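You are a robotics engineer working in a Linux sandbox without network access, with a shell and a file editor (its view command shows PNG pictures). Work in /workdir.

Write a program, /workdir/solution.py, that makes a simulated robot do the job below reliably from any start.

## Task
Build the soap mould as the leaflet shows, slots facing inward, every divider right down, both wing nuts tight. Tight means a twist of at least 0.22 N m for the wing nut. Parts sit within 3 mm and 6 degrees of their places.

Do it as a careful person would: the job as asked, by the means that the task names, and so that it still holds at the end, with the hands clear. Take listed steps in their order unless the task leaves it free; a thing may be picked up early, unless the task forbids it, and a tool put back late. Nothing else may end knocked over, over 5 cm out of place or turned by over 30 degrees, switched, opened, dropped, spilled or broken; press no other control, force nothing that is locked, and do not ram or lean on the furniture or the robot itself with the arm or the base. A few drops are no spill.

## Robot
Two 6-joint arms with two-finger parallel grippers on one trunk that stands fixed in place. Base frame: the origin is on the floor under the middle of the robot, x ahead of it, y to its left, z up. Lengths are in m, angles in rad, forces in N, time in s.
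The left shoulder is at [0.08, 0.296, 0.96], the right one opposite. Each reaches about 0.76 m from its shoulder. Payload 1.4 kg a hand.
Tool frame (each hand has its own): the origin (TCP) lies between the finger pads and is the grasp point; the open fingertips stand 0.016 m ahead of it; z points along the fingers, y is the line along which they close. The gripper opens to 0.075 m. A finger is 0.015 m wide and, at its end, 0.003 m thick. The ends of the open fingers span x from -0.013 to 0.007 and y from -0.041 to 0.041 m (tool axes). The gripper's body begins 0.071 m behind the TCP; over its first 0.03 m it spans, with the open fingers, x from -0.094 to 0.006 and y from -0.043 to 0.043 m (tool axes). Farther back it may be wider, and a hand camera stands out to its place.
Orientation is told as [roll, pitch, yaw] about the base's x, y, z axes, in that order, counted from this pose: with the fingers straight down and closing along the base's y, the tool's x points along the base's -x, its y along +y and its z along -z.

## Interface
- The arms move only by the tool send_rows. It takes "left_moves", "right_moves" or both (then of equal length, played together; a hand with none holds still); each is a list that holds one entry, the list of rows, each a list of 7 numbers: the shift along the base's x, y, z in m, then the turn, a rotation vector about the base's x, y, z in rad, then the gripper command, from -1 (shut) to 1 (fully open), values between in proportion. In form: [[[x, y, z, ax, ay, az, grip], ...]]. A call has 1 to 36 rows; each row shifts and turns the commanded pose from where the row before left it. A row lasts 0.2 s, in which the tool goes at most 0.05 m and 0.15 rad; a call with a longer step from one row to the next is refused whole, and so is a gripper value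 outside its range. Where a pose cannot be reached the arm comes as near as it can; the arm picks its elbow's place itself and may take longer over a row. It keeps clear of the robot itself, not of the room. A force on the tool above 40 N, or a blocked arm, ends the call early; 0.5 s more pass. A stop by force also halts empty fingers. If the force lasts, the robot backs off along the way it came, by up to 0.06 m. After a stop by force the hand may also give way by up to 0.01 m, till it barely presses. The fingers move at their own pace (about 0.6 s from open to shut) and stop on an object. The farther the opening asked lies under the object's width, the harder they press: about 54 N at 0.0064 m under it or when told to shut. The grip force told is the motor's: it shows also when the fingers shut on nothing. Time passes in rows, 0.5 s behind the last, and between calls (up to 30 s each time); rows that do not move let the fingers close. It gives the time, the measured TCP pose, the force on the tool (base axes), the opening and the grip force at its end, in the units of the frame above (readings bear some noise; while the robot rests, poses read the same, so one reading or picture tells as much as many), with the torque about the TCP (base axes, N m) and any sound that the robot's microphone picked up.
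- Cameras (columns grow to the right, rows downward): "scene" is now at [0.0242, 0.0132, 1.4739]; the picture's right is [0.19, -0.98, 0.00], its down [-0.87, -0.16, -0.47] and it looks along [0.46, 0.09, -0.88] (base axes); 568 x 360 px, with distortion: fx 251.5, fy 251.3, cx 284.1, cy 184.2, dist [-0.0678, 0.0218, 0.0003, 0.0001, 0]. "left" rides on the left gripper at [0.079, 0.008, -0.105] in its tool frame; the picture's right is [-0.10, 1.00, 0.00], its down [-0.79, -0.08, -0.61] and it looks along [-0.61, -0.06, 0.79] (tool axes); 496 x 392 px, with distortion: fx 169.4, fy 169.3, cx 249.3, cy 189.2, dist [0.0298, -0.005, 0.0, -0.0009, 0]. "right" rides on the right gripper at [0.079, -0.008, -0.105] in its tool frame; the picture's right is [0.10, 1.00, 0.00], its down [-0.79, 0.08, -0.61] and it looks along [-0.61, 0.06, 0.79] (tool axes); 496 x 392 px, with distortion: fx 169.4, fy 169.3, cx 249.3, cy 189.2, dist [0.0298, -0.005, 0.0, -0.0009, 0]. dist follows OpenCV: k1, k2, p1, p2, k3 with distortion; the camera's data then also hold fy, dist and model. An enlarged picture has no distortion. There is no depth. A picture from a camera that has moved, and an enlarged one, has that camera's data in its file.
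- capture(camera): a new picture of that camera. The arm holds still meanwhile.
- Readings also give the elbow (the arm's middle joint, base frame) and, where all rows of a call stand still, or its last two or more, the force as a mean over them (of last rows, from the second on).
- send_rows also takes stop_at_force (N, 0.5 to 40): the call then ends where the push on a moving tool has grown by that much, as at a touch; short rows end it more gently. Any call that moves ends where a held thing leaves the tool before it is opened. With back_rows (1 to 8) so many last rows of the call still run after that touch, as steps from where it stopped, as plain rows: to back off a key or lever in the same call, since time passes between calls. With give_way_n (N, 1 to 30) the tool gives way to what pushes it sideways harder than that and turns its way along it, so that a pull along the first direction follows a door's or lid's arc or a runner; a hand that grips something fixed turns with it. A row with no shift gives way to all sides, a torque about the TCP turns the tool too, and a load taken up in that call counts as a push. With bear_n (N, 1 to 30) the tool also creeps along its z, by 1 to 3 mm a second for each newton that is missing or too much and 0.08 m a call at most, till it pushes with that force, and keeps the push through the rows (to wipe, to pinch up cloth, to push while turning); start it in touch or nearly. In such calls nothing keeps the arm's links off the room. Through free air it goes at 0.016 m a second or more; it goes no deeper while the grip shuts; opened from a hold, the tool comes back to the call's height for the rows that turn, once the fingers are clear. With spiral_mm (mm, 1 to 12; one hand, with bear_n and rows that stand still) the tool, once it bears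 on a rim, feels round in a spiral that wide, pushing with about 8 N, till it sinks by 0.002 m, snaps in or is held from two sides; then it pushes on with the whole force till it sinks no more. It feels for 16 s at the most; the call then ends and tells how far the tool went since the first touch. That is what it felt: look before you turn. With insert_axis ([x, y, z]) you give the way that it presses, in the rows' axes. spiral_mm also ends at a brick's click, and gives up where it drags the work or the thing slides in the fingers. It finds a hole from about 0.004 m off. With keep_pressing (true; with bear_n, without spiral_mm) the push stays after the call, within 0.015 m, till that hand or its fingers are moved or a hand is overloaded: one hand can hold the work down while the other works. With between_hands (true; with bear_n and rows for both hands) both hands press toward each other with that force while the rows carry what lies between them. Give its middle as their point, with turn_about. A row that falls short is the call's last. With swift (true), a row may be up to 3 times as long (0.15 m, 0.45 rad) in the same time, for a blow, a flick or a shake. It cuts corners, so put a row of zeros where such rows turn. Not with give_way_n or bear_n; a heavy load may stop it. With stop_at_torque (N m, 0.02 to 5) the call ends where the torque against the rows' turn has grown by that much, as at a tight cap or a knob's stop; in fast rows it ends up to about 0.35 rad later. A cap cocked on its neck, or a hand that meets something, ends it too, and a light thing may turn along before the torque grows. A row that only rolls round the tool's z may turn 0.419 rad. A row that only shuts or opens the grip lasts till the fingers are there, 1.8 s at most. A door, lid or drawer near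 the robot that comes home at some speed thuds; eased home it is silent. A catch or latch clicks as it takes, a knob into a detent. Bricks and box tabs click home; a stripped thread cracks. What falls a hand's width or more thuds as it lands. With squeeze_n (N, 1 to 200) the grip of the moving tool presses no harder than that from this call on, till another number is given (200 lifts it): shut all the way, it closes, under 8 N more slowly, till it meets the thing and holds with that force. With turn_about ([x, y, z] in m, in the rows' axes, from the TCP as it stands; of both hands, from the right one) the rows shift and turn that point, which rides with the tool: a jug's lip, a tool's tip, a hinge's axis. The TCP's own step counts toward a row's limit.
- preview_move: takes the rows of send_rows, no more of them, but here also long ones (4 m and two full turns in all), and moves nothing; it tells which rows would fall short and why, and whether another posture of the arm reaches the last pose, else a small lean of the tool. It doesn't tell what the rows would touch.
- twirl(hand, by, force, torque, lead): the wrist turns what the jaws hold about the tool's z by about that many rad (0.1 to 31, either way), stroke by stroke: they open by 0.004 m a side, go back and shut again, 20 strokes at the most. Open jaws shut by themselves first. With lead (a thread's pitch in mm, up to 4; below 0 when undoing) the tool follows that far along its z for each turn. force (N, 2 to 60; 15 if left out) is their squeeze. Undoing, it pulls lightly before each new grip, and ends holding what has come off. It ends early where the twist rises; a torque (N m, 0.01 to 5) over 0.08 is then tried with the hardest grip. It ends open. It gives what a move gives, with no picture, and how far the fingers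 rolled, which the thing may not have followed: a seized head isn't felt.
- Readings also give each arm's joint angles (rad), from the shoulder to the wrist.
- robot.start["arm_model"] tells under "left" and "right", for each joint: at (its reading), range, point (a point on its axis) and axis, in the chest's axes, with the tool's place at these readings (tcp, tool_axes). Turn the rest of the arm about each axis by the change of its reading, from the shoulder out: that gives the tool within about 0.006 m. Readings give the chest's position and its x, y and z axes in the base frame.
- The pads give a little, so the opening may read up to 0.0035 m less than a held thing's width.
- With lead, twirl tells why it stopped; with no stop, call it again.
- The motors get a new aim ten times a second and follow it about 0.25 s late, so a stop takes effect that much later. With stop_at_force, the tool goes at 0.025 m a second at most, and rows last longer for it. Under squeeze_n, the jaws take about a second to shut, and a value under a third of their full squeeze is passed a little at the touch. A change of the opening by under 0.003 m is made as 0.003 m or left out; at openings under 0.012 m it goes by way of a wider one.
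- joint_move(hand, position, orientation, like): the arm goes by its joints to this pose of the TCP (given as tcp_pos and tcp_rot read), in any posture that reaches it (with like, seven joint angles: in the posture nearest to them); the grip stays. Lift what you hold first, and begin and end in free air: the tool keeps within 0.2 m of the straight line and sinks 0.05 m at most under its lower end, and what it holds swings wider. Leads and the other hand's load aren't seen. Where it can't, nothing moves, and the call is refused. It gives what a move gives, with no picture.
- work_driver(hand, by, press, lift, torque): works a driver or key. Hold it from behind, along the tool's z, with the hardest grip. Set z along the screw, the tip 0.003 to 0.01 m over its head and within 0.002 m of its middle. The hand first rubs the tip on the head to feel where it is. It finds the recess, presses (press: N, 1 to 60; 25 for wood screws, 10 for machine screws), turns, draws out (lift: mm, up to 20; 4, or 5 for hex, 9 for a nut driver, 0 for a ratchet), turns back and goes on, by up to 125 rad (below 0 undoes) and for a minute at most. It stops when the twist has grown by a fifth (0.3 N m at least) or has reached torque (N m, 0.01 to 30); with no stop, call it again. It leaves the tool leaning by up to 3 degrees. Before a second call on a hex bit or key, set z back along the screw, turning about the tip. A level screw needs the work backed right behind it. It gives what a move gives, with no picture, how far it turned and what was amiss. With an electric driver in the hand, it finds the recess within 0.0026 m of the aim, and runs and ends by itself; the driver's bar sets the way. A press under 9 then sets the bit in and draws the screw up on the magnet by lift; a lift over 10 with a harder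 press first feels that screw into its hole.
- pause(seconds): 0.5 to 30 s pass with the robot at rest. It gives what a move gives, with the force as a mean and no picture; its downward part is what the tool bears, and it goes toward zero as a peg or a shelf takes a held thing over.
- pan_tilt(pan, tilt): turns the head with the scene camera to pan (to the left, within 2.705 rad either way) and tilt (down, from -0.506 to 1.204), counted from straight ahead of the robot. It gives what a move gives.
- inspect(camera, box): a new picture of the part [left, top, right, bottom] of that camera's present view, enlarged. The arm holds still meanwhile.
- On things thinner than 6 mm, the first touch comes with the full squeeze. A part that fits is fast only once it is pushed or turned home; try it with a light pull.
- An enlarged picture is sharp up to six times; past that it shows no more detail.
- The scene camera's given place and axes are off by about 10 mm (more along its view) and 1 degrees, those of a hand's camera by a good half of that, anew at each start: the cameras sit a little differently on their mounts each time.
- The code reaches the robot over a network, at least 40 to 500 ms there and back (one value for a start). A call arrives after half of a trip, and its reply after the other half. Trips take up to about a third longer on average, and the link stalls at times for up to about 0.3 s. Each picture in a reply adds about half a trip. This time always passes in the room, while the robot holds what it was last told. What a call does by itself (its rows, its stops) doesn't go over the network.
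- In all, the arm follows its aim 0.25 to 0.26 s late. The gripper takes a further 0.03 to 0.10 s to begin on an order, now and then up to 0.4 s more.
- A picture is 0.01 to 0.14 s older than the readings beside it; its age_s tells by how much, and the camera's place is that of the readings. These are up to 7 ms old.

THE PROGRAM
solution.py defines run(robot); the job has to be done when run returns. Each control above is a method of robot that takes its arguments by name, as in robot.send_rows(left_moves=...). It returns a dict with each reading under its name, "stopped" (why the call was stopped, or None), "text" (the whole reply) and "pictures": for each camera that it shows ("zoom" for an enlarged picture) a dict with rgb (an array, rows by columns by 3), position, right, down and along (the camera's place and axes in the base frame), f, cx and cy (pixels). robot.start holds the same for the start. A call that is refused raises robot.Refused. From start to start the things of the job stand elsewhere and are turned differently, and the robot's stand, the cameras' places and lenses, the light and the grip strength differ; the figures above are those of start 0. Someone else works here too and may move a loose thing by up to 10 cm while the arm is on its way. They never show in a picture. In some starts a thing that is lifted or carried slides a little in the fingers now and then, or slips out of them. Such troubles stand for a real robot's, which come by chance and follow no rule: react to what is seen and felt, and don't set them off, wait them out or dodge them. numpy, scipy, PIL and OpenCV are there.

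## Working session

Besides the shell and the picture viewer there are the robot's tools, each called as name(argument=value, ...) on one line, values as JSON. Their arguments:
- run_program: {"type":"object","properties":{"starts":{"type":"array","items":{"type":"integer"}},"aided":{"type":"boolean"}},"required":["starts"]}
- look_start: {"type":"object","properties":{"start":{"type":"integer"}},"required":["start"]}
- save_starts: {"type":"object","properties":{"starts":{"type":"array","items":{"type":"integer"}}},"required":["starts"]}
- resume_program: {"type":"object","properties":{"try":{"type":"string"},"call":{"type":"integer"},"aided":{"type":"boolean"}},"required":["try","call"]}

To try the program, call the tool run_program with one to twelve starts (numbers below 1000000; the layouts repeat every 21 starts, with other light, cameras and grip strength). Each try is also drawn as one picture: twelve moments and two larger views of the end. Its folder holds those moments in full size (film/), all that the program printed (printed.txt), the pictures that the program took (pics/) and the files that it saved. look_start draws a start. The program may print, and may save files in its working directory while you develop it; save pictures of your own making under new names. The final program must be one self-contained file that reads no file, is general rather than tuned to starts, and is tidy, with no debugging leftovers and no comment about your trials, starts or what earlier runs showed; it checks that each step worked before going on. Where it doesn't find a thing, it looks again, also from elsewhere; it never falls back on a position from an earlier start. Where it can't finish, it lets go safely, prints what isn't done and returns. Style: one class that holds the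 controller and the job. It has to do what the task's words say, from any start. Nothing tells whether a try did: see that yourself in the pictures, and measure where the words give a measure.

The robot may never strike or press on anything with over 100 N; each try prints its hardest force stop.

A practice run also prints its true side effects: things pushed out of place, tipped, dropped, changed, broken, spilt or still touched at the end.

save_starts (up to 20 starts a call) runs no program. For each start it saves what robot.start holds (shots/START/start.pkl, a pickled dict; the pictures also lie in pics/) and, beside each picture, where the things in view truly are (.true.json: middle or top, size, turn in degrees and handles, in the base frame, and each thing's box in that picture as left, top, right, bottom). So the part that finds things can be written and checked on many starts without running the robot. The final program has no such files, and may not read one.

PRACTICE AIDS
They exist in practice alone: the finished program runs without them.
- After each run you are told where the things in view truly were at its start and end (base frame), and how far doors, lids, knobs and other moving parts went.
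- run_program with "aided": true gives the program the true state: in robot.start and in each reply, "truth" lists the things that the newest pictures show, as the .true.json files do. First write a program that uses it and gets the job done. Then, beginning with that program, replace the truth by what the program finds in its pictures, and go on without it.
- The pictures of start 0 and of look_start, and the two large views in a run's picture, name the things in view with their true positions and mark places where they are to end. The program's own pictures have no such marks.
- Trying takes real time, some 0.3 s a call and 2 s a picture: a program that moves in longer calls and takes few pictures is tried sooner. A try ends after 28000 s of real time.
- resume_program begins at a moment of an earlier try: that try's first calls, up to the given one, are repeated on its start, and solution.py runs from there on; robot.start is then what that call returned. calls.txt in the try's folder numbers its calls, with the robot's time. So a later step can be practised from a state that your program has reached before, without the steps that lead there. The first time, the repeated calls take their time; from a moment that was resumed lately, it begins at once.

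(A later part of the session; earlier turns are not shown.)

```bash
cd /workdir && cat src/h_hand.py
```

```text
    # -------------------------------------------------------------- handling

    def approach(self, arm, part, tool, opening, sink=0.0):
        """Brings the open jaws round a part, to a tool pose in its frame, looking twice on the way down."""
        arm.opening = opening
        self.travel(arm, inverse(arm.chain, raised(part.pose @ tool, 0.055))[0])
        tip = apply(part.pose @ tool, (0, 0, 0.016))
        over = min(apply(part.pose, part.shape.corners)[:, 2].max() - tip[2] + 0.008, 0.065)
        if part.on or part.shape in (BASE, NUT):
            there = self.look(arm, part, doubt=(6 * MM, 2 * DEG))
        else:
            there = self.choose(arm, part, look_alikes(part.shape, [part.pose], [0], part.shape.slides), 0.012)
        if there:
            self.settle(arm, raised(part.pose @ tool, over), within=2 * MM)
        if not (there and self.look(arm, part, doubt=(2 * MM, 1 * DEG))):
            raise Setback(f"the {part.shape.name} is no longer in its place")
        self.settle(arm, part.pose @ tool, within=1.5 * MM, tries=2)
        if sink:
            self.slide(arm, raised(part.pose @ tool, -sink), pace=0.1, shiver=0.7)
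        miss = gap(self.tool(arm), part.pose @ tool)
        DEBUG('  approach miss', dev(inv(part.pose @ tool) @ self.tool(arm)), arm.force)
        if norm(miss[:3]) > 6 * MM + sink:
            raise Setback(f"the jaws did not get round the {part.shape.name}")

    def pick(self, plan, part):
        """Takes a part up from where it lies, or out of the other hand."""
        arm, grasp, other = plan.arm, plan.grasp, self.other(plan.arm)
        self.failed.append(part.pose @ plan.approach)
        self.approach(arm, part, plan.approach, plan.opening, grasp.sink)
        self.grip(arm, 0, squeeze_n=grasp.squeeze)
        DEBUG('  width', arm.width, grasp.width)
        if abs(arm.width - grasp.width + 1 * MM) > 2.8 * MM:
            raise Setback(f"the jaws did not shut on the {part.shape.name}")
        self.failed.pop()
        miss = gap(np.eye(4), inv(self.tool(arm)) @ part.pose @ plan.approach) * (1, 0, 1, 0, 1, 0)
        part.haunt = part.on and (part.on, inv(part.on.pose) @ part.pose)
        part.held, part.on = pose(miss[:3], turn(miss[3:])) @ inv(grasp.tool), None
        arm.load, arm.grasped = part, arm.width
        if other.load:
            other.load = None
            self.release(other, min(other.width + 0.025, WIDE_OPEN))
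            self.slide(other, self.tool(other) @ pose(-0.05 * UP), pace=0.3)
        self.slide(arm, raised(self.tool(arm), 0.02), raised(self.tool(arm), 0.06), pace=0.35)
        self.check_load(arm)

    def check_load(self, arm):
        """Measures how the load sits in the jaws."""
        part = arm.load
        slack = SLIPPED * ((0.35, 1, 0.35, 1, 1, 1) if part.shape is NUT else 1)
        body = Record(shape=part.shape, pose=inv(arm.mount) @ part.held, held=True, slack=slack)
        view = self.picture(arm, apply(body.pose, part.shape.at))
        covers = [(jaws(round(arm.width / MM)), inv(arm.mount))]
        result = fit([view], np.eye(4), ROUGH, [body], covers, narrowing(0.04 * view.f))
        result.view, result.covers, result.bodies, result.shift, result.fix = view, covers, [body], np.eye(4), np.eye(4); REPORT(self, arm, 'load', part, result)
        if made_out([body]):
            part.held = arm.mount @ body.pose

    def drop_load(self, arm):
        """Notes that the load no longer moves with the hand."""
        if arm.load:
            arm.load.pose, arm.load.held, arm.load = self.tool(arm) @ arm.load.held, None, None

    def release(self, arm, opening):
        """Takes the strain off the arm and opens the jaws."""
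        self.glide(arm, self.posture(arm))
        self.drop_load(arm)
        self.grip(arm, opening)

    def withdraw(self, arm, lift=0.055):
        here = self.tool(arm)
        self.slide(arm, raised(here, 0.02), pace=0.25, shiver=0.7)
        self.slide(arm, raised(here, lift), pace=0.6)

    def let_go(self, arm, lift=0.055):
        self.release(arm, min(arm.width + RELEASE, WIDE_OPEN))
        self.withdraw(arm, lift)

    def put_down(self, arm, frame):
        """Sets the load on the table."""
        part = arm.load
        self.travel(arm, inverse(arm.chain, raised(frame @ inv(part.held), 0.05))[0])
        self.check_load(arm)
        self.settle(arm, raised(frame @ inv(part.held), 0.008), within=2 * MM)
        self.slide(arm, raised(frame @ inv(part.held), -0.007), pace=0.15, shiver=0.7)
        DEBUG('  put', dev(inv(frame) @ self.tool(arm) @ part.held), arm.force)
        arm.fix = raised(arm.fix, TABLE - apply(self.tool(arm) @ part.held, part.shape.corners)[:, 2].min())
        self.let_go(arm)
        rest = max(part.shape.rests, key=lambda entry: entry[2, :3] @ part.pose[2, :3])
        place = part.pose @ inv(rest)
        part.pose, part.haunt = level(*place[:2, 3], TABLE, yaw_of(place)) @ rest, None
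        if not self.look(arm, part):
            raise Setback(f"the {part.shape.name} did not stay as it was set down")

    def lay_down(self, arm):
        """Sets the load on any free place that its grasp allows, upright if it can be."""
        part = arm.load
        for rests in ([np.eye(4)], part.shape.rests):
            frames, costs = self.spots(part, rests)
            frames = raised(frames, max(0, -apply(rests[0] @ inv(part.held), jaws(round(arm.width / MM)).corners)[:, 2].min()))
            cost, row = self.cheapest(arm, (frames @ inv(part.held))[:, None], costs[:, None], [arm.width + RELEASE], self.things())
            if cost[0] < np.inf:
                return self.put_down(arm, frames[row[0]])
        raise Setback(f"there is no place for the {part.shape.name}")

    def hold_out(self, arm, goals, extra):
        """Holds the load in the air, top side up. Returns the other hand's plan for taking it from there to a goal."""
        part, options = arm.load, []
        postures, room = inverse(arm.chain, IN_THE_AIR @ inv(part.held))
        for k in sorted(np.flatnonzero(room > 0.06), key=lambda each: -room[each] - 2 * IN_THE_AIR[each, 2, 2]):
            part.pose = IN_THE_AIR[k]
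            if len(options) < 5 and (plan := self.plan(part, goals, extra)):
                options.append((plan.cost, postures[k], plan))
        if not options:
            raise Setback(f"the {part.shape.name} cannot be handed over")
        _, posture, plan = min(options, key=lambda option: option[0])
        self.travel(arm, posture)
        self.check_load(arm)
        part.pose = self.tool(arm) @ part.held
        return plan

    def fetch(self, part, goals, extra=0.0):
        """Gets a part into a hand that can take it to one of the goals. Returns the plan for that."""
        for attempt in range(8):
            self.make_sure(part)
            fallen = part.pose[2, 2] < 0.7 and part.shape is not NUT
            plan = self.plan(part, IN_THE_AIR) if fallen else self.plan(part, goals, extra)
            awkward = not plan or plan.strain > 5 and attempt < 2 and self.lies_low(part)
            if awkward and not part.on and self.rake(part):
                continue
            if plan:
                self.pick(plan, part)
                if fallen:
                    plan = self.hold_out(plan.arm, goals, extra)
                    self.pick(plan, part)
                if plan.direct:
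                    return plan
                self.put_down(plan.arm, plan.goal)
            elif part.on is self.block:
                self.move_block(-0.045 * np.sign(self.nearer_arm(part)[1] @ self.block.pose[:3, 1]))
        raise Setback(f"no grasp takes the {part.shape.name} to its place")

    def set_aside(self, part):
        """Moves a part to a free place; a nut is stood up on the way."""
        leans = [turn([angle * DEG, 0, 0]) for angle in ((-22, 22) if part.shape is NUT else (0,))]
        rests = [pose(-UP * (part.shape.corners @ lean[2]).min(), lean) for lean in leans]
        frames, costs = self.spots(part, rests)
        plan = self.fetch(part, frames, costs[:, None])
        self.put_down(plan.arm, plan.goal)

    # -------------------------------------------------------------- shifting things along the table

    def plan_drag(self, ways, shift, things):
        """Chooses the arm and the way in for moving the shut jaws by a shift, or by the most of it, if any serve."""
        plans = []
        for arm, share in product(self.arms, (1, 0.6)):
            extra = self.effort(arm, pose(share * shift) @ ways.tools) + ways.costs + 8 * (1 - share)
            costs, rows = self.cheapest(arm, ways.tools, extra, ways.openings, things)
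            way = rows[costs.argmin()], costs.argmin()
            plans.append(Record(cost=costs.min(), arm=arm, tool=ways.tools[way], opening=ways.openings[way], shift=share * shift))
        return min((plan for plan in plans if plan.cost < np.inf), key=lambda plan: plan.cost, default=None)

    def drag(self, plan, part):
        """Carries out such a plan at a part. Returns how far the hand went."""
        if not plan:
            raise Setback(f"the {part.shape.name} is out of reach")
        arm = plan.arm
        self.approach(arm, part, inv(part.pose) @ plan.tool, plan.opening, 0 if plan.opening else 3 * MM)
        self.grip(arm, 0, squeeze_n=200)
        if plan.opening and arm.width < 1.5 * MM:
            raise Setback(f"the jaws did not shut on the {part.shape.name}")
        start = self.tool(arm)
        self.slide(arm, moved(start, plan.shift + unit(plan.shift) * (0.01 if part is self.base else 0.005)), pace=0.25)
        done = (self.tool(arm) - start)[:3, 3] * (1, 1, 0)
        DEBUG('  dragged', part.shape.name, arm.side, plan.shift * 1e3, done * 1e3, arm.force)
        self.let_go(arm, 0.075)
        return done

    def rake(self, part):
        """Pushes a part that is hard to reach toward the middle of the table with the shut jaws. Says if it could."""
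        corners, middle = apply(part.pose, part.shape.corners), apply(part.pose, part.shape.middle)
        blocked = np.any([footprint(apply(frame, shape.corners), 0.02) for shape, frame in self.things(part)], 0)
        wish = unit(np.array([0.38 - middle[0], np.clip(middle[1], -0.3, 0.3) - middle[1], 0]))
        way = min((turn(UP * angle * DEG) @ wish for angle in (0, 25, -25, 50, -50, 75, -75)),
                  key=lambda each: (blocked & footprint(np.vstack([corners, corners + 0.06 * each]))).sum() - 100 * each @ wish)
        rim = ((part.shape.high - part.shape.middle) / np.abs(way @ part.pose[:3, :3]).clip(1e-3)).min()
        outward = unit(self.nearer_arm(part)[1])
        axes = turn(UP * np.arctan2(outward[1], outward[0])) @ np.array(
            [turn([0, -lean * DEG, 0]) @ turn(UP * roll * DEG) @ FINGERS_DOWN
             for lean, roll in product((-25, 0, 15, 30, 40, 50), range(-90, 91, 45))])
        gaps = np.array([[0.012], [0.02], [0.028], [0.036]])
        tools = pose((middle - (rim + gaps) * way)[:, None] - 0.016 * axes[:, :, 2], axes)
        tools[..., 2, 3] += TABLE + 0.6 * (middle[2] - TABLE) - (tools[..., 2, :] @ TIP_ENDS.T).min(-1)
        plan = self.plan_drag(Record(tools=tools, costs=100 * gaps, openings=np.zeros(tools.shape[:2])), 0.08 * way, self.things())
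        if plan:
            done = self.drag(plan, part)
            part.pose = moved(part.pose, done - 0.015 * way)
            part.guesses = look_alikes(part.shape, [part.pose], [0] if part.shape is NUT else np.arange(-45, 46, 15) * DEG)
        return bool(plan)

    def move_block(self, distance):
        """Shifts the block across its slots, by the nearest divider in it. block_shift sums up these distances."""
        group = self.group(self.block)
        part = min(group[1:], key=lambda each: norm(self.nearer_arm(each)[1]))
        self.make_sure(part)
        across = self.block.pose[:3, 1]
        plan = self.plan_drag(self.ways_in(part, part.shape.grasps), distance * across, self.things(part))
        done = self.drag(plan, part)
        for member in group:
            member.pose = moved(member.pose, done)
        self.block_shift += done @ across
        self.block_shift *= abs(self.block_shift) > 0.012
        if not self.look(plan.arm, part, doubt=(8 * MM, 5 * DEG)):
            raise Setback("the divider block is not where it was pulled to")


    def choose_way(self):
        """Poses that lead the base, clear of the dividers' block, to where both arms can work all over it."""
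        start, rack = self.base.pose, self.group(self.block)
        blocked = np.any([footprint(apply(part.pose, part.shape.corners)) for part in rack], 0)
        space = cv2.distanceTransform((~blocked).astype(np.uint8), cv2.DIST_L2, 5) * CELL
        yaw = yaw_of(start) + wrap(np.pi / 2 - yaw_of(start), np.pi)
        rim, ways = BASE.at[BASE.at[:, 2] < 5 * MM], []
        loose = [apply(part.pose, part.shape.corners) for part in self.parts if part.shape in LOOSE and not part.on]
        for x, y in product(np.arange(0.35, 0.5, 0.01), np.arange(-0.06, 0.13, 0.02)):
            end = np.array([x, y, yaw])
            if not self.top[cells_of(apply(level(x, y, TABLE, yaw), 1.08 * rim))].all():
                continue
            first, studs = np.r_[start[:2, 3], yaw_of(start)], level(x, y, TABLE, yaw) @ np.array(NUT.seats)
            stretch = cdist(studs[:, :2, 3], [arm.chain.points[0, :2] for arm in self.arms]).min(1).max()
            for bend, via in enumerate(((first + end) / 2, (x, first[1], yaw), (first[0], y, yaw))):
                way = [level(a, b, TABLE, c) for a, b, c in np.r_[np.linspace(first, via, 12), np.linspace(via, end, 12)]]
                gaps = np.array([space[cells_of(apply(frame, rim))].min() for frame in way])
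                tight = (min(0.04, gaps[0]) - gaps.min()).clip(0) + (0.04 - gaps[-1]).clip(0)
                swept = np.concatenate([apply(frame, 1.25 * rim[::8]) for frame in way])
                inside = hull_planes(np.vstack([swept - UP, swept + UP]))[None]
                in_the_way = sum(depth_in(inside, corners).max() > 0 for corners in loose)
                ways.append((2 * x + abs(y) + 0.02 * bool(bend) + 8 * tight + 0.04 * in_the_way + 30 * max(0, stretch - 0.44), way))
        if not ways:
            raise Setback("there is no room to work on the base")
        return min(ways, key=lambda entry: entry[0])[1]

    def pull_base(self, stud, shift):
        """Pulls the base along the table by one of its studs."""
        ways = self.ways_in(self.base, [grasp for grasp in BASE.grasps if grasp.tool[0, 3] * stud[0] > 0])
        plan = self.plan_drag(ways, shift, self.things())
        done = self.drag(plan, self.base)
        before, lever = self.base.pose, 1.8 * self.base.pose[:3, :3] @ stud
        spin = np.arctan2(np.cross(lever, done)[2], lever @ (lever + done))
        self.base.pose = about(apply(before, stud), UP * spin, done) @ before
        if not self.look(plan.arm, self.base, doubt=(15 * MM, 6 * DEG)):
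            raise Setback("the base is not where it was pulled to")
        DEBUG('  spin', spin / DEG, wrap(yaw_of(self.base.pose) - yaw_of(before)) / DEG)

    def bring_base(self):
        """Clears the way and draws the base within good reach."""
        way = self.choose_way()
        self.reserved = np.any([footprint(apply(frame, BASE.corners), 0.025) for frame in way], 0)
        for part in self.parts:
            if part.shape in LOOSE and not part.on and (self.reserved & footprint(apply(part.pose, part.shape.corners))).any():
                self.set_aside(part)
        studs = np.array([seat[:3, 3] for seat in NUT.seats])
        track = np.array([apply(frame, studs) for frame in way])
        for _ in range(30):
            shifts = track - apply(self.base.pose, studs)
            lengths = norm(shifts, axis=2).max(1)
            DEBUG('base', self.base.pose[:2, 3] * 1e3, yaw_of(self.base.pose) / DEG, 'left', lengths[-1])
            if lengths[-1] < 0.015:
                self.reserved, self.base.done, self.workplace = False, True, self.base.pose
                return
            ahead = shifts[np.flatnonzero(lengths <= max(0.075, lengths.min() + 0.02))[-1]]
            pull = norm(ahead, axis=1) + 0.3 * (ahead * unit(studs * (1, 0, 0) @ self.base.pose[:3, :3].T)).sum(1)
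            self.pull_base(studs[pull.argmax()], ahead[pull.argmax()])
        raise Setback("the base would not come nearer")

    # -------------------------------------------------------------- fitting the parts

    def watch(self, arm, part, frame, tools):
        """Brings an arm's camera to where it sees best how high a part is. The other hand keeps to the tool poses."""
        other, point = self.other(arm), apply(frame, part.shape.middle + UP * part.shape.drop / 2)
        hands = [self.hand(tool, other.width, other.load) for tool in tools]
        bones = [skeleton(other.chain, self.solve(other, tool)[0]) for tool in tools]
        arm.fix, arm.opening, options = np.eye(4), WIDE_OPEN, []
        postures = self.vantages(arm, point, 0.26)
        along, across, up = (((forward(arm.chain, postures) @ arm.mount)[:, :3, 3] - point) @ frame[:3, :3]).T ** 2
        across += along * (1 if part.shape is NUT else 0.05)
        for posture in postures[np.argsort(-across / (across + up) / np.sqrt(along + across + up))]:
            tool = forward(arm.chain, posture)
            hand = self.hand(tool, WIDE_OPEN)
            if (all(norm(posture - option[1]) > 0.3 for option in options)
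                    and min(elbow_room(skeleton(arm.chain, posture), each) for each in bones) > 0
                    and self.room(hand, sum(hands, []), 0.05) >= 0.05 and self.room(hand, self.things()) >= 0.03):
                back = inv(tool @ arm.mount)
                scene = [(shape, back @ place) for shape, place in self.things() + hands[0] + hand[:1]]
                rises = edges_in_sight(part.shape, back @ frame, scene)[1][:, 2]
                options.append((np.square(rises).sum() / norm(apply(back, point)), posture))
                if len(options) == 15:
                    break
        if options:
            self.travel(arm, max(options, key=lambda option: option[0])[1], alone=False)
        DEBUG('  watch', np.array([round(o[0]) for o in options]), self.camera(arm)[:3, 3])

    def side_view(self, arm, part):
        """Measures with an arm's camera how high and how level a part is over the base. Returns its pose, if seen."""
        other, camera = self.other(arm), self.camera(arm)
        frame = self.tool(other) @ part.held if other.load else part.pose
        bodies = [self.body(each) for each in self.group(self.base) if each is not part]
        bodies.append(Record(shape=part.shape, pose=frame, held=False, slack=SINKING))
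        hands = self.hand(self.tool(other), other.width) + self.hand(self.tool(arm), arm.width)[:1]
        covers = [(shape, inv(camera) @ place) for shape, place in hands + [self.floor]]
        points = apply(self.base.pose, BASE.at)
        points = points[norm((points - frame[:3, 3])[:, :2], axis=1) < 0.04 + 2 * part.shape.high[0]]
        view = self.picture(arm, apply(inv(camera), np.vstack([points, apply(frame, part.shape.corners)])), 9)
        result = fit([view], camera, 3 * STEADY, bodies, covers, narrowing(0.03 * view.f))
        result.view, result.covers, result.bodies, result.shift, result.fix = view, covers, bodies, np.eye(4), np.eye(4); REPORT(self, arm, 'side', part, result); DEBUG('   change', dev(inv(frame) @ bodies[-1].pose))
        if not made_out(bodies[:-1]) or bodies[-1].support < 20:
            return None
        arm.fix = result.camera @ inv(camera) @ arm.fix
        if other.load:
            part.held = inv(self.tool(other)) @ bodies[-1].pose
        return bodies[-1].pose

    def over_seat(self, arm, seat, height, aside=(0, 0)):
        """The tool's pose that has the load at a height over its seat."""
        return self.base.pose @ seat @ pose((*aside, height)) @ inv(arm.load.held)

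    def sight_seat(self, arm, seat, doubt):
        """Measures the load and its seat through the holding hand's camera, the end under the camera closely."""
        part = arm.load
        points = np.vstack([apply(frame, part.shape.at) for frame in (self.base.pose @ seat, self.tool(arm) @ part.held)])
        _, down, along = apply(inv(self.camera(arm)), points).T
        nearest = points[down / along < (down / along).min() + 0.25]
        spots = [points, nearest] if doubt[0] < 3 * MM else [np.vstack([points, apply(self.base.pose, BASE.corners)])]
        if not self.look(arm, self.base, *spots, doubt=doubt):
            raise Setback("the base is no longer in its place")

    def height_over(self, arm, part, seat):
        """How far the part's higher end is from being right down, as an arm's camera sees it or the other arm feels it."""
        frame, other = self.side_view(arm, part), self.other(arm)
        if frame is None and not other.load:
            return np.inf
        frame = inv(self.base.pose @ seat) @ (self.tool(other) @ part.held if other.load else frame)
        DEBUG('  at', dev(frame), other.force)
        return frame[2, 3] + abs(frame[2, 0]) * part.shape.high[0]

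    def line_up(self, arm, seat):
        """Brings the load over its seat, which is a pose in the base's frame."""
        self.travel(arm, inverse(arm.chain, self.over_seat(arm, seat, max(arm.load.shape.drop + 0.025, 0.05)))[0])
        self.check_load(arm)
        self.sight_seat(arm, seat, (6 * MM, 2 * DEG))

    def feel_in(self, arm, seat, rim, radius):
        """Sets the load lightly on a rim at a height over its seat, and circles there so that it drops in."""
        self.settle(arm, self.over_seat(arm, seat, rim + 0.005))
        self.sight_seat(arm, seat, (2 * MM, 0.7 * DEG))
        self.settle(arm, self.over_seat(arm, seat, rim + 0.0015), within=0.9 * MM)
        DEBUG('  from', dev(inv(self.base.pose @ seat) @ self.tool(arm) @ arm.load.held))
        circling = [self.over_seat(arm, seat, rim - 0.004, radius * np.sin(k * np.pi / 24) * np.array([np.cos(k), np.sin(k)]))
                    for k in range(24 if radius else 1)]
        self.slide(arm, *circling, self.over_seat(arm, seat, rim - 0.009), pace=0.05, shiver=1)

    def lower(self, arm, seat, depth, more_tools=()):
        """Lowers the load into its seat, watched by the other hand, until it is less than a depth over it."""
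        part, rim, other = arm.load, arm.load.shape.drop, self.other(arm)
        self.line_up(arm, seat)
        part.haunt = None if part.shape is NUT else (self.base, seat)
        tools = [self.over_seat(arm, seat, height) for height in (0, 0.04, 0.09)]
        self.watch(other, part, self.base.pose @ seat, [*tools, *more_tools])
        self.side_view(other, part)
        for radius in FEELING:
            self.feel_in(arm, seat, rim, radius)
            height = self.height_over(other, part, seat)
            if height < rim - 2.2 * MM:
                self.slide(arm, self.over_seat(arm, seat, depth - 0.011), pace=0.12, shiver=1, stop_at_force=15)
                height = self.height_over(other, part, seat)
            if height < depth:
                return
            rim = min(height, part.shape.drop)
        raise Setback(f"the {part.shape.name} would not go in")

    def insert(self, arm, seat):
        """Puts the load into its seat, lets go, and makes sure that it is right down."""
        part, other = arm.load, self.other(arm)
        self.lower(arm, seat, 3.3 * MM)
        self.let_go(arm)
        part.pose, part.on = self.base.pose @ seat, self.base
        if self.height_over(other, part, seat) > 1.8 * MM:
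            self.rest(other)
            self.watch(arm, part, part.pose, [self.tool(other)])
            if (height := self.height_over(arm, part, seat)) > 2 * MM:
                part.pose = raised(part.pose, min(height, 0.005))
                raise Setback(f"the {part.shape.name} did not stay right down")

    def free_seats(self, part):
        placed = [inv(self.base.pose) @ other.pose for other in self.group(self.base)
                  if other.shape is part.shape and other is not part]
        return [seat for seat in part.shape.seats if all(norm((seat - frame)[:2, 3]) > 0.025 for frame in placed)]

    def fit_in(self, part):
        """Puts a part into one of the free seats."""
        seats = self.free_seats(part)
        if part.shape not in (SIDE, END):
            seats += [seat @ level(0, 0, 0, np.pi) for seat in seats]
        while self.block_shift and self.group(part) == [self.block, part]:
            self.move_block(-np.clip(self.block_shift, -0.05, 0.05))
        plan = self.fetch(part, self.base.pose @ np.array(seats))
        self.insert(plan.arm, seats[plan.index])
        part.done = True
```

```bash
cd /workdir && cat src/i_nut.py src/j_job.py src/z_run.py; echo ------; cat x/dbg.py x/e9.py build.py st.py ed.py s.py
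```

```text
    # -------------------------------------------------------------- the wing nuts

    def turning(self, seat, height, yaws, tool=TURNING[0].tool):
        """The tool's poses on a nut at a height over its seat, for each of some yaws."""
        return self.base.pose @ seat @ pose(UP * height, turn(np.outer(yaws, UP))) @ tool

    def stands(self, seats):
        """For each arm and nut's seat: the effort of a stroke, the arm, and the seat turned to face that arm."""
        for arm, seat in product(self.arms, seats):
            x, y, _ = seat[:3, 3] - apply(inv(self.base.pose), arm.chain.points[0])
            facing = level(*seat[:3, 3], np.arctan2(y, x))
            yield self.effort(arm, self.turning(facing, 0, STROKE), 0.02).max(), arm, facing

    def heading(self, seat, frame):
        """The yaw of a pose against a seat."""
        return yaw_of(inv(self.base.pose @ seat) @ frame)

    def leave_nut(self, arm, part, seat, opening):
        """Opens the jaws round a nut that is on its stud."""
        yaw = self.heading(seat, self.tool(arm) @ part.held)
        self.release(arm, opening)
        part.pose = self.base.pose @ seat @ level(0, 0, part.thread + 1 * MM, yaw)

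    def start_nut(self, part):
        """Stands a nut up and slips it on a free stud. It stays in the jaws if they have it by its boss."""
        for _ in range(5):
            self.make_sure(part)
            if part.pose[2, 2] > 0.7:
                break
            self.set_aside(part)
        else:
            raise Setback("the wing nut would not stand up")
        goals = list(product(self.stands(self.free_seats(part)), range(0, 360, 30)))
        extra = np.full((2, len(goals), len(NUT.grasps)), BY_THE_WINGS)
        extra[..., -len(TURNING):] = np.inf
        for k, ((effort, arm, _), yaw) in enumerate(goals):
            extra[self.arms.index(arm), k, -len(TURNING):] = effort if yaw % 180 == 90 else np.inf
        seats = np.array([stand[2] @ level(0, 0, 0, yaw * DEG) for stand, yaw in goals])
        plan = self.fetch(part, self.base.pose @ seats, extra)
        arm, seat = plan.arm, goals[plan.index][0][2]
        if plan.grasp.width == TURNING[0].width:
            part.held = part.held @ level(0, 0, 0, np.pi * (part.held[0, 0] > 0))
            self.lower(arm, seat @ level(0, 0, 0, STROKE[0]), STARTED, self.turning(seat, 0.01, STROKE[::3]))
            part.pose, part.on, part.thread = self.tool(arm) @ part.held, self.base, THREAD
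        else:
            self.lower(arm, seats[plan.index], STARTED)
            part.on, part.thread = self.base, THREAD
            self.leave_nut(arm, part, seat, arm.width + RELEASE)
            self.withdraw(arm)

    def swivel(self, arm, seat, height, yaw):
        """Turns the open jaws round a stud to a yaw."""
        now = self.heading(seat, self.tool(arm) @ inv(TURNING[0].tool))
        self.slide(arm, *self.turning(seat, height, np.linspace(now, yaw, 9)))

    def feel_bar(self, arm, seat):
        """Sets the open fingertips on the bar beside a stud. That tells their height better than any picture does."""
        along = wrap(-yaw_of(seat), np.pi)
        touching = self.turning(seat, -2.5 * MM, [along])[0]
        self.swivel(arm, seat, 0.01, along)
        self.settle(arm, raised(touching, 0.005))
        self.slide(arm, raised(touching, -0.009), pace=0.1, shiver=0.7)
        DEBUG('  bar felt', dev(inv(touching) @ self.tool(arm)), arm.force)
        arm.fix, arm.doubt = raised(arm.fix, (touching - self.tool(arm))[2, 3]), STEADY / 1000
        self.slide(arm, raised(touching, 0.012), pace=0.4)

    def take_nut(self, arm, part, seat):
        """Turns the open jaws back round a nut on its stud and shuts them on it."""
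        def yaw():
            return wrap(self.heading(seat, part.pose) - 15 * DEG, np.pi) + 15 * DEG

        if arm.doubt is STEADY:
            self.feel_bar(arm, seat)
        self.swivel(arm, seat, part.thread + 0.009, yaw())
        for spin in (0, 12, -24, 36, -48, 72, -96, 120, -144):
            part.pose = part.pose @ level(0, 0, 0, spin * DEG)
            if self.look(arm, part, apply(part.pose, box(*[-0.02, 0.02] * 3)), doubt=(2.5 * MM, 1 * DEG)):
                break
        else:
            raise Setback("the wing nut is not on its stud")
        if abs(spin) > 12:
            self.swivel(arm, seat, part.thread + 0.009, yaw())
        self.settle(arm, self.turning(seat, max(part.thread - 1 * MM, 1.5 * MM), [yaw()])[0])
        self.grip(arm, 0, squeeze_n=200)
        DEBUG('  nut', round(part.thread * 1e3, 2), dev(inv(self.base.pose @ seat) @ part.pose), dev(inv(self.turning(seat, 0, [yaw()])[0]) @ self.tool(arm)), 'width', arm.width)
        if abs(arm.width - TURNING[0].width + 1 * MM) > 2.2 * MM:
            raise Setback("the jaws did not shut on the wing nut")
        part.held = inv(self.tool(arm)) @ self.base.pose @ seat @ level(0, 0, part.thread, yaw())
        arm.load, arm.grasped = part, arm.width

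    def twist(self, arm):
        """The mean torque against a clockwise turn, with the hand at rest."""
        readings = []
        for _ in range(3):
            self.send(arm, [arm.aim] * 2)
            readings.append(arm.torque[2])
        return np.mean(readings)

    def stroke(self, arm, seat, idle):
        """Turns the held nut by up to half a turn. Says whether it is tight; idle collects the free torques."""
        part = arm.load

        def yaw():
            return self.heading(seat, self.tool(arm) @ part.held)

        tool, first = inv(part.held), yaw()
        height = max(part.thread - 2 * MM, TURNING[0].tool[2, 3] - tool[2, 3] + 1 * MM)
        stopped = self.slide(arm, *self.turning(seat, height, np.linspace(first, STROKE[-1], 13)[1:], tool),
                             pace=0.7 if part.thread > 2 * MM else 0.25, stop_at_torque=0.15)
        part.thread = max(0, part.thread - PITCH * (first - yaw()) / (2 * np.pi))
        if not stopped:
            idle.append(arm.torque[2])
            return False
        friction, start = np.clip(np.median(idle), 0.04, 0.15), self.base.pose
        for step in np.arange(yaw(), STROKE[-1], -8 * DEG):
            self.slide(arm, *self.turning(seat, height, [step - 8 * DEG], tool), pace=0.2)
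            twist = self.twist(arm) - friction
            DEBUG('  twist', round(step / DEG), round(twist, 3), 'friction', friction, 'lag', ((arm.aim - arm.angles) / DEG).round(1)[5])
            if twist > TIGHT + 0.02:
                self.look(arm, self.base, doubt=(4 * MM, 4 * DEG))
                spun = abs(wrap(yaw_of(self.base.pose) - yaw_of(start))) > 4 * DEG
                if twist > TIGHT + 0.12 or spun:
                    return True
        return False

    def fasten(self, part):
        """Screws a nut down in strokes of half a turn until it is tight. Its thread is how far it has yet to go."""
        if not part.on:
            self.start_nut(part)
        seat = min(NUT.seats, key=lambda each: norm((self.base.pose @ each - part.pose)[:3, 3]))
        _, arm, seat = min(self.stands([seat]), key=lambda stand: (not stand[1].load, stand[0]))
        if arm.load:
            self.rest(self.other(arm))
        else:
            arm.opening = NUT_OPEN
            self.travel(arm, inverse(arm.chain, self.turning(seat, 0.06, STROKE[:1])[0])[0])
            if not self.look(arm, self.base, doubt=(6 * MM, 2 * DEG)):
                raise Setback("the base is no longer in its place")
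            self.settle(arm, self.turning(seat, 0.02, STROKE[:1])[0], within=2 * MM)
            self.look(arm, self.base, doubt=(3 * MM, 1 * DEG))
        idle = [0.08]
        for _ in range(24):
            if not arm.load:
                self.take_nut(arm, part, seat)
            tight = self.stroke(arm, seat, idle)
            self.leave_nut(arm, part, seat, NUT_OPEN)
            if tight and part.thread > THREAD / 2:
                raise Setback("the wing nut has stuck high on its stud")
            if tight:
                part.done = True
                return self.withdraw(arm)
        raise Setback("the wing nut would not go tight")

    # -------------------------------------------------------------- the whole job

    def free_hands(self):
        """Empties both hands and folds the arms. A part that is still well held is set down first."""
        for arm in self.arms:
            if arm.load and (arm.load.on or arm.width < arm.grasped - 2 * MM):
                self.drop_load(arm)
            if self.tool(arm)[2, 3] < TABLE + 0.12:
                if not arm.load:
                    self.release(arm, min(arm.width + RELEASE, WIDE_OPEN))
                self.withdraw(arm)
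        for arm in self.arms:
            if arm.load:
                self.lay_down(arm)
        for arm in self.arms:
            self.rest(arm)

    def recover(self):
        """Finds out anew where everything is."""
        self.free_hands()
        self.search_table(self.survey(), self.parts[:1])
        if self.base.done and not any(part.shape is BAR for part in self.group(self.base)):
            self.base.done = norm(apply(self.base.pose, BASE.corners) - apply(self.workplace, BASE.corners), axis=1).max() < 0.04

    def work(self):
        """Goes through the leaflet's steps from wherever the job stands."""
        if self.parts:
            self.recover()
        else:
            self.take_stock()
        SAVE(self, 'stock')
        if not self.base.done:
            self.bring_base()
            SAVE(self, 'base')
        for shape in LOOSE:
            while left := [part for part in self.parts if part.shape is shape and not part.done]:
                part = max(left, key=lambda each: (each.on is self.base, not each.on,
                                                   norm(self.nearer_arm(each)[1]) * (1 if each.on else -1)))
                (self.fasten if shape is NUT else self.fit_in)(part)
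                SAVE(self, shape.name)

    def build(self):
        for _ in range(SETBACKS):
            try:
                self.work()
                break
            except (Setback, self.robot.Refused) as trouble:
                print(f"Setback: {trouble}.")
                TROUBLE(self)
        for _ in range(3):
            with suppress(Setback, self.robot.Refused):
                self.free_hands()
                break
        left = [part.shape.name for part in self.parts if part.shape in LOOSE and not part.done]
        print("Not done: " + ", ".join(left) + "." if left else "The mould is built." if self.parts else "Nothing is done.")


def run(robot):
    MouldBuilder(robot).build()
------


import pickle,os,sys,time
np.set_printoptions(precision=2,suppress=True,linewidth=200)
DEBUG=print
_n=[0]; _calls=[0]; KEEP=[]
_SHAPES=dict(BASE=BASE,SIDE=SIDE,END=END,SPINE=SPINE,CROSS=CROSS,BAR=BAR,NUT=NUT,BLOCK=BLOCK,LEAFLET=LEAFLET,FLOOR=FLOOR)
def _name(S): return next((k for k,v in _SHAPES.items() if v is S),None)
def _draw(v,scene,res=None,text=None):
    img=v.image.clip(0,255).astype(np.uint8)
    for k,s in res.searches:
        S,T=scene[k]; uv=project(v,apply(T,S.at[s.index]))
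        for p,c,t in zip(uv,s.counts,s.trust):
            if abs(p).max()<5000: cv2.circle(img,tuple(int(round(x*8)) for x in p),6,((0,255,0) if t>.05 else (255,0,0)) if c else ((0,200,255) if t>.05 else (0,0,255)),-1,cv2.LINE_AA,3)
    if text: cv2.putText(img,text,(3,14),0,0.5,(255,255,0),1,cv2.LINE_AA)
    return img
def dev(T): g=gap(np.eye(4),T); return np.r_[g[:3]*1e3,g[3:]/DEG].round(1)
def REPORT(m,arm,what,part,r):
    os.makedirs('dbg',exist_ok=True); _n[0]+=1
    scene=[(b.shape,b.pose if b.held else inv(r.camera)@b.pose) for b in r.bodies]
    c=pose(apply(r.bodies[0].pose,r.bodies[0].shape.middle))
    print(f'#{_n[0]}',what,arm.side[0],_name(part.shape),f'z{r.view.f/arm.lens.f:.1f}',' '.join(f'{b.match:.2f}/{b.support:.0f}' for b in r.bodies),'shift',dev(inv(c)@r.shift@c)[[0,1,5]],'fix',dev(inv(c)@r.fix@c)[2:5],
          *(['held',dev(inv(arm.load.held)@arm.mount@r.bodies[-1].pose)] if arm.load else []))
    cv2.imwrite('dbg/%03d.jpg'%_n[0],_draw(r.view,scene,r,'%d %s %s'%(_n[0],what,_name(part.shape)))[...,::-1],[cv2.IMWRITE_JPEG_QUALITY,90])
    with open('dbg/%03d.pkl'%_n[0],'wb') as f: _P(f).dump(dict(what=what,table=r.view.table,image=r.view.image.round().clip(0,255).astype(np.uint8),f=r.view.f,centre=r.view.centre,scene=scene,camera=r.camera,
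          covers=[(S if _name(S) else round(arm.width*1e3),T) for S,T in r.covers],held=[b.held for b in r.bodies]))
class _P(pickle.Pickler):
    def persistent_id(self,o): return _name(o) if isinstance(o,Record) else None
class _U(pickle.Unpickler):
    def persistent_load(self,k): return _SHAPES[k]
class Counted:
    def __init__(s,r): s.r=r; s.start=r.start; s.Refused=r.Refused
    def __getattr__(s,k):
        def f(**kw): _calls[0]+=1; return getattr(s.r,k)(**kw)
        return f
def SAVE(m,name=''):
    d={k:v for k,v in vars(m).items() if k not in('robot','reply','recover')}
    with open(f'state{_calls[0]}.pkl','wb') as f: _P(f).dump((d,_calls[0]))
    print('== saved',name,'call',_calls[0],'t',m.reply['time'])
def TROUBLE(m):
    import traceback; print('  in',' > '.join(f.name for f in traceback.extract_tb(sys.exc_info()[2])),'call',_calls[0],'t',m.reply['time'])
    SAVE(m,'trouble')
    _troubles[0]+=1
    if _troubles[0]>=MAXT: raise SystemExit
_troubles=[0]; MAXT=4
def PATCH(m):
    for k,v in dict(failed=[],block_shift=0.0).items(): vars(m).setdefault(k,v)
    for p in m.parts: vars(p).setdefault('haunt',None); vars(p).setdefault('thread',0.005)
    for a in m.arms:
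        if not hasattr(a,'doubt') or np.array_equal(a.doubt,STEADY): a.doubt=STEADY
def BEGIN(robot):
    """fresh builder, or the one saved at the moment this run resumes from"""
    robot=Counted(robot)
    if robot.start['time']<0.5: return MouldBuilder(robot),True
    best=None
    for line in open('/workdir/x/resume.txt').read().strip().split('\n'):
        d,n=_U(open('/workdir/runs/%s_start%s/state%s.pkl'%tuple(line.split()[:3]),'rb')).load()
        e=sum(norm(inverse(a.chain,MouldBuilder.read_pose(robot.start,a.side))[0]-a.angles) for a in d['arms'])
        if best is None or e<best[0]: best=(e,d,n,line.split())
    m=MouldBuilder.__new__(MouldBuilder); _,d,_calls[0],FLAGS[:]=best; print('resumed',FLAGS,best[0])
    vars(m).update(d); PATCH(m); m.robot=robot; m.note(robot.start); return m,False
FLAGS=[]
def LAG(m,arm):
    g=gap(forward(arm.chain,arm.aim),forward(arm.chain,arm.angles)); t=[l for l in m.reply['text'].split('\n') if 'out of reach' in l]
    if norm(g[:3])>0.03 or t or (m.reply['stopped'] and 'torque' not in m.reply['stopped']):
        print('  LAG call',_calls[0],arm.side,(g[:3]*1e3).round(),'q',(arm.aim/DEG).round(),m.reply['stopped'],t and t[0][t[0].find('('):][:120])
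def run(robot):
    m,fresh=BEGIN(robot)
    if not fresh:
        for p in m.parts:
            if not hasattr(p,'done'): p.done=p is m.base or p.on is m.base
        rec=m.recover
        def once(): m.__dict__.pop('recover')
        if 'trouble' not in FLAGS: m.recover=once
    try: m.build()
    except SystemExit: print('gave up')
    print('\n'*1500)
import sys,glob
src=''.join(open(f).read() for f in sorted(glob.glob('/workdir/src/[a-y]_*.py')))
src+=open('/workdir/x/dbg.py').read()+open(sys.argv[1]).read() if len(sys.argv)>1 else open('/workdir/src/z_run.py').read()
open('/workdir/solution.py','w').write(src)
compile(src,'solution.py','exec')
"""load a saved state offline: m=load(run,start,call)"""
import solution as S, numpy as np
from solution import *
def load(run,start,call):
    m=MouldBuilder.__new__(MouldBuilder); d,_=S._U(open(f'/workdir/runs/{run:03d}_start{start}/state{call}.pkl','rb')).load(); vars(m).update(d); S.PATCH(m); return m
import glob,json,pickle,cv2
def pic(f):
    d=json.load(open(f[:-4]+'.json')); d['rgb']=cv2.imread(f)[...,::-1].copy(); return d
def wides(run,start):
    """list of the wide pictures of a run: (file, side, call)"""
    fs=sorted(glob.glob(f'/workdir/runs/{run:03d}_start{start}/pics/*_left.png')+glob.glob(f'/workdir/runs/{run:03d}_start{start}/pics/*_right.png'),key=lambda f:int(f.split('/')[-1].split('_')[0]))
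    fs=[f for f in fs if int(f.split('/')[-1].split('_')[0])>0]
    calls=[int(l.split()[0]) for l in open(f'/workdir/runs/{run:03d}_start{start}/calls.txt') if l.strip().endswith('capture')]
    return [(f,f[:-4].split('_')[-1],c) for f,c in zip(fs[len(fs)-len(calls):],calls)]
NOM={}
def shots_of(m,run,start,c0,c1):
    out=[]
    for f,side,c in wides(run,start):
        if c0<=c<=c1:
            arm=m.arms[side=='right']
            if side not in NOM:
                s=pickle.load(open('/workdir/shots/0/start.pkl','rb')); NOM[side]=inv(MouldBuilder.read_pose(s,side))@make_view(s['pictures'][side],TABLE_GREEN).stated
            v=make_view(pic(f),arm.table); out.append(Record(arm=arm,angles=inverse(arm.chain,v.stated@inv(NOM[side]))[0],view=v))
    return out
def sub(f,*pairs):
    p='/workdir/src/'+f if '/' not in f else '/workdir/'+f
    s=open(p).read()
    for a,b in zip(pairs[::2],pairs[1::2]):
        if s.count(a)!=1: print('!!',f,s.count(a),'matches:',a[:70])
        s=s.replace(a,b)
    open(p,'w').write(s)
def between(f,a,b,new):
    p='/workdir/src/'+f if '/' not in f else '/workdir/'+f; s=open(p).read(); i=s.index(a); j=s.index(b,i+1) if b else len(s)
    open(p,'w').write(s[:i]+new+s[j:])
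"""compact log: python3 s.py RUN [START] [pattern]"""
import sys,glob,re
for d in sorted(sum((glob.glob(f'runs/{int(r):03d}_start*') for r in (range(int(sys.argv[1].split('-')[0]),int(sys.argv[1].split('-')[-1])+1))),[])):
    L=open(d+'/printed.txt').read().split('\n'); out=[]; tries=0; picks=0; dr=0
    for l in L:
        if l.startswith('  from'): tries+=1
        if l.startswith('plan'): picks+=1
        if l.startswith('  dragged'): dr+=1
        m=re.match(r'== saved (.*) call (\d+)',l)
        if m:
            out.append(f"{''.join(w[0] for w in m[1].split())}{m[2]}:{picks}p{tries}t"+(f'{dr}d' if dr else '')); tries=picks=dr=0
        if l.startswith(('Setback','  in ','Not done','The mould','gave up','Nothing')) or 'Error' in l: out.append('\n    '+l[:170].replace('build > work > ','')+'\n    '*l.startswith('  in'))
    print(d[5:],' '.join(out))
```

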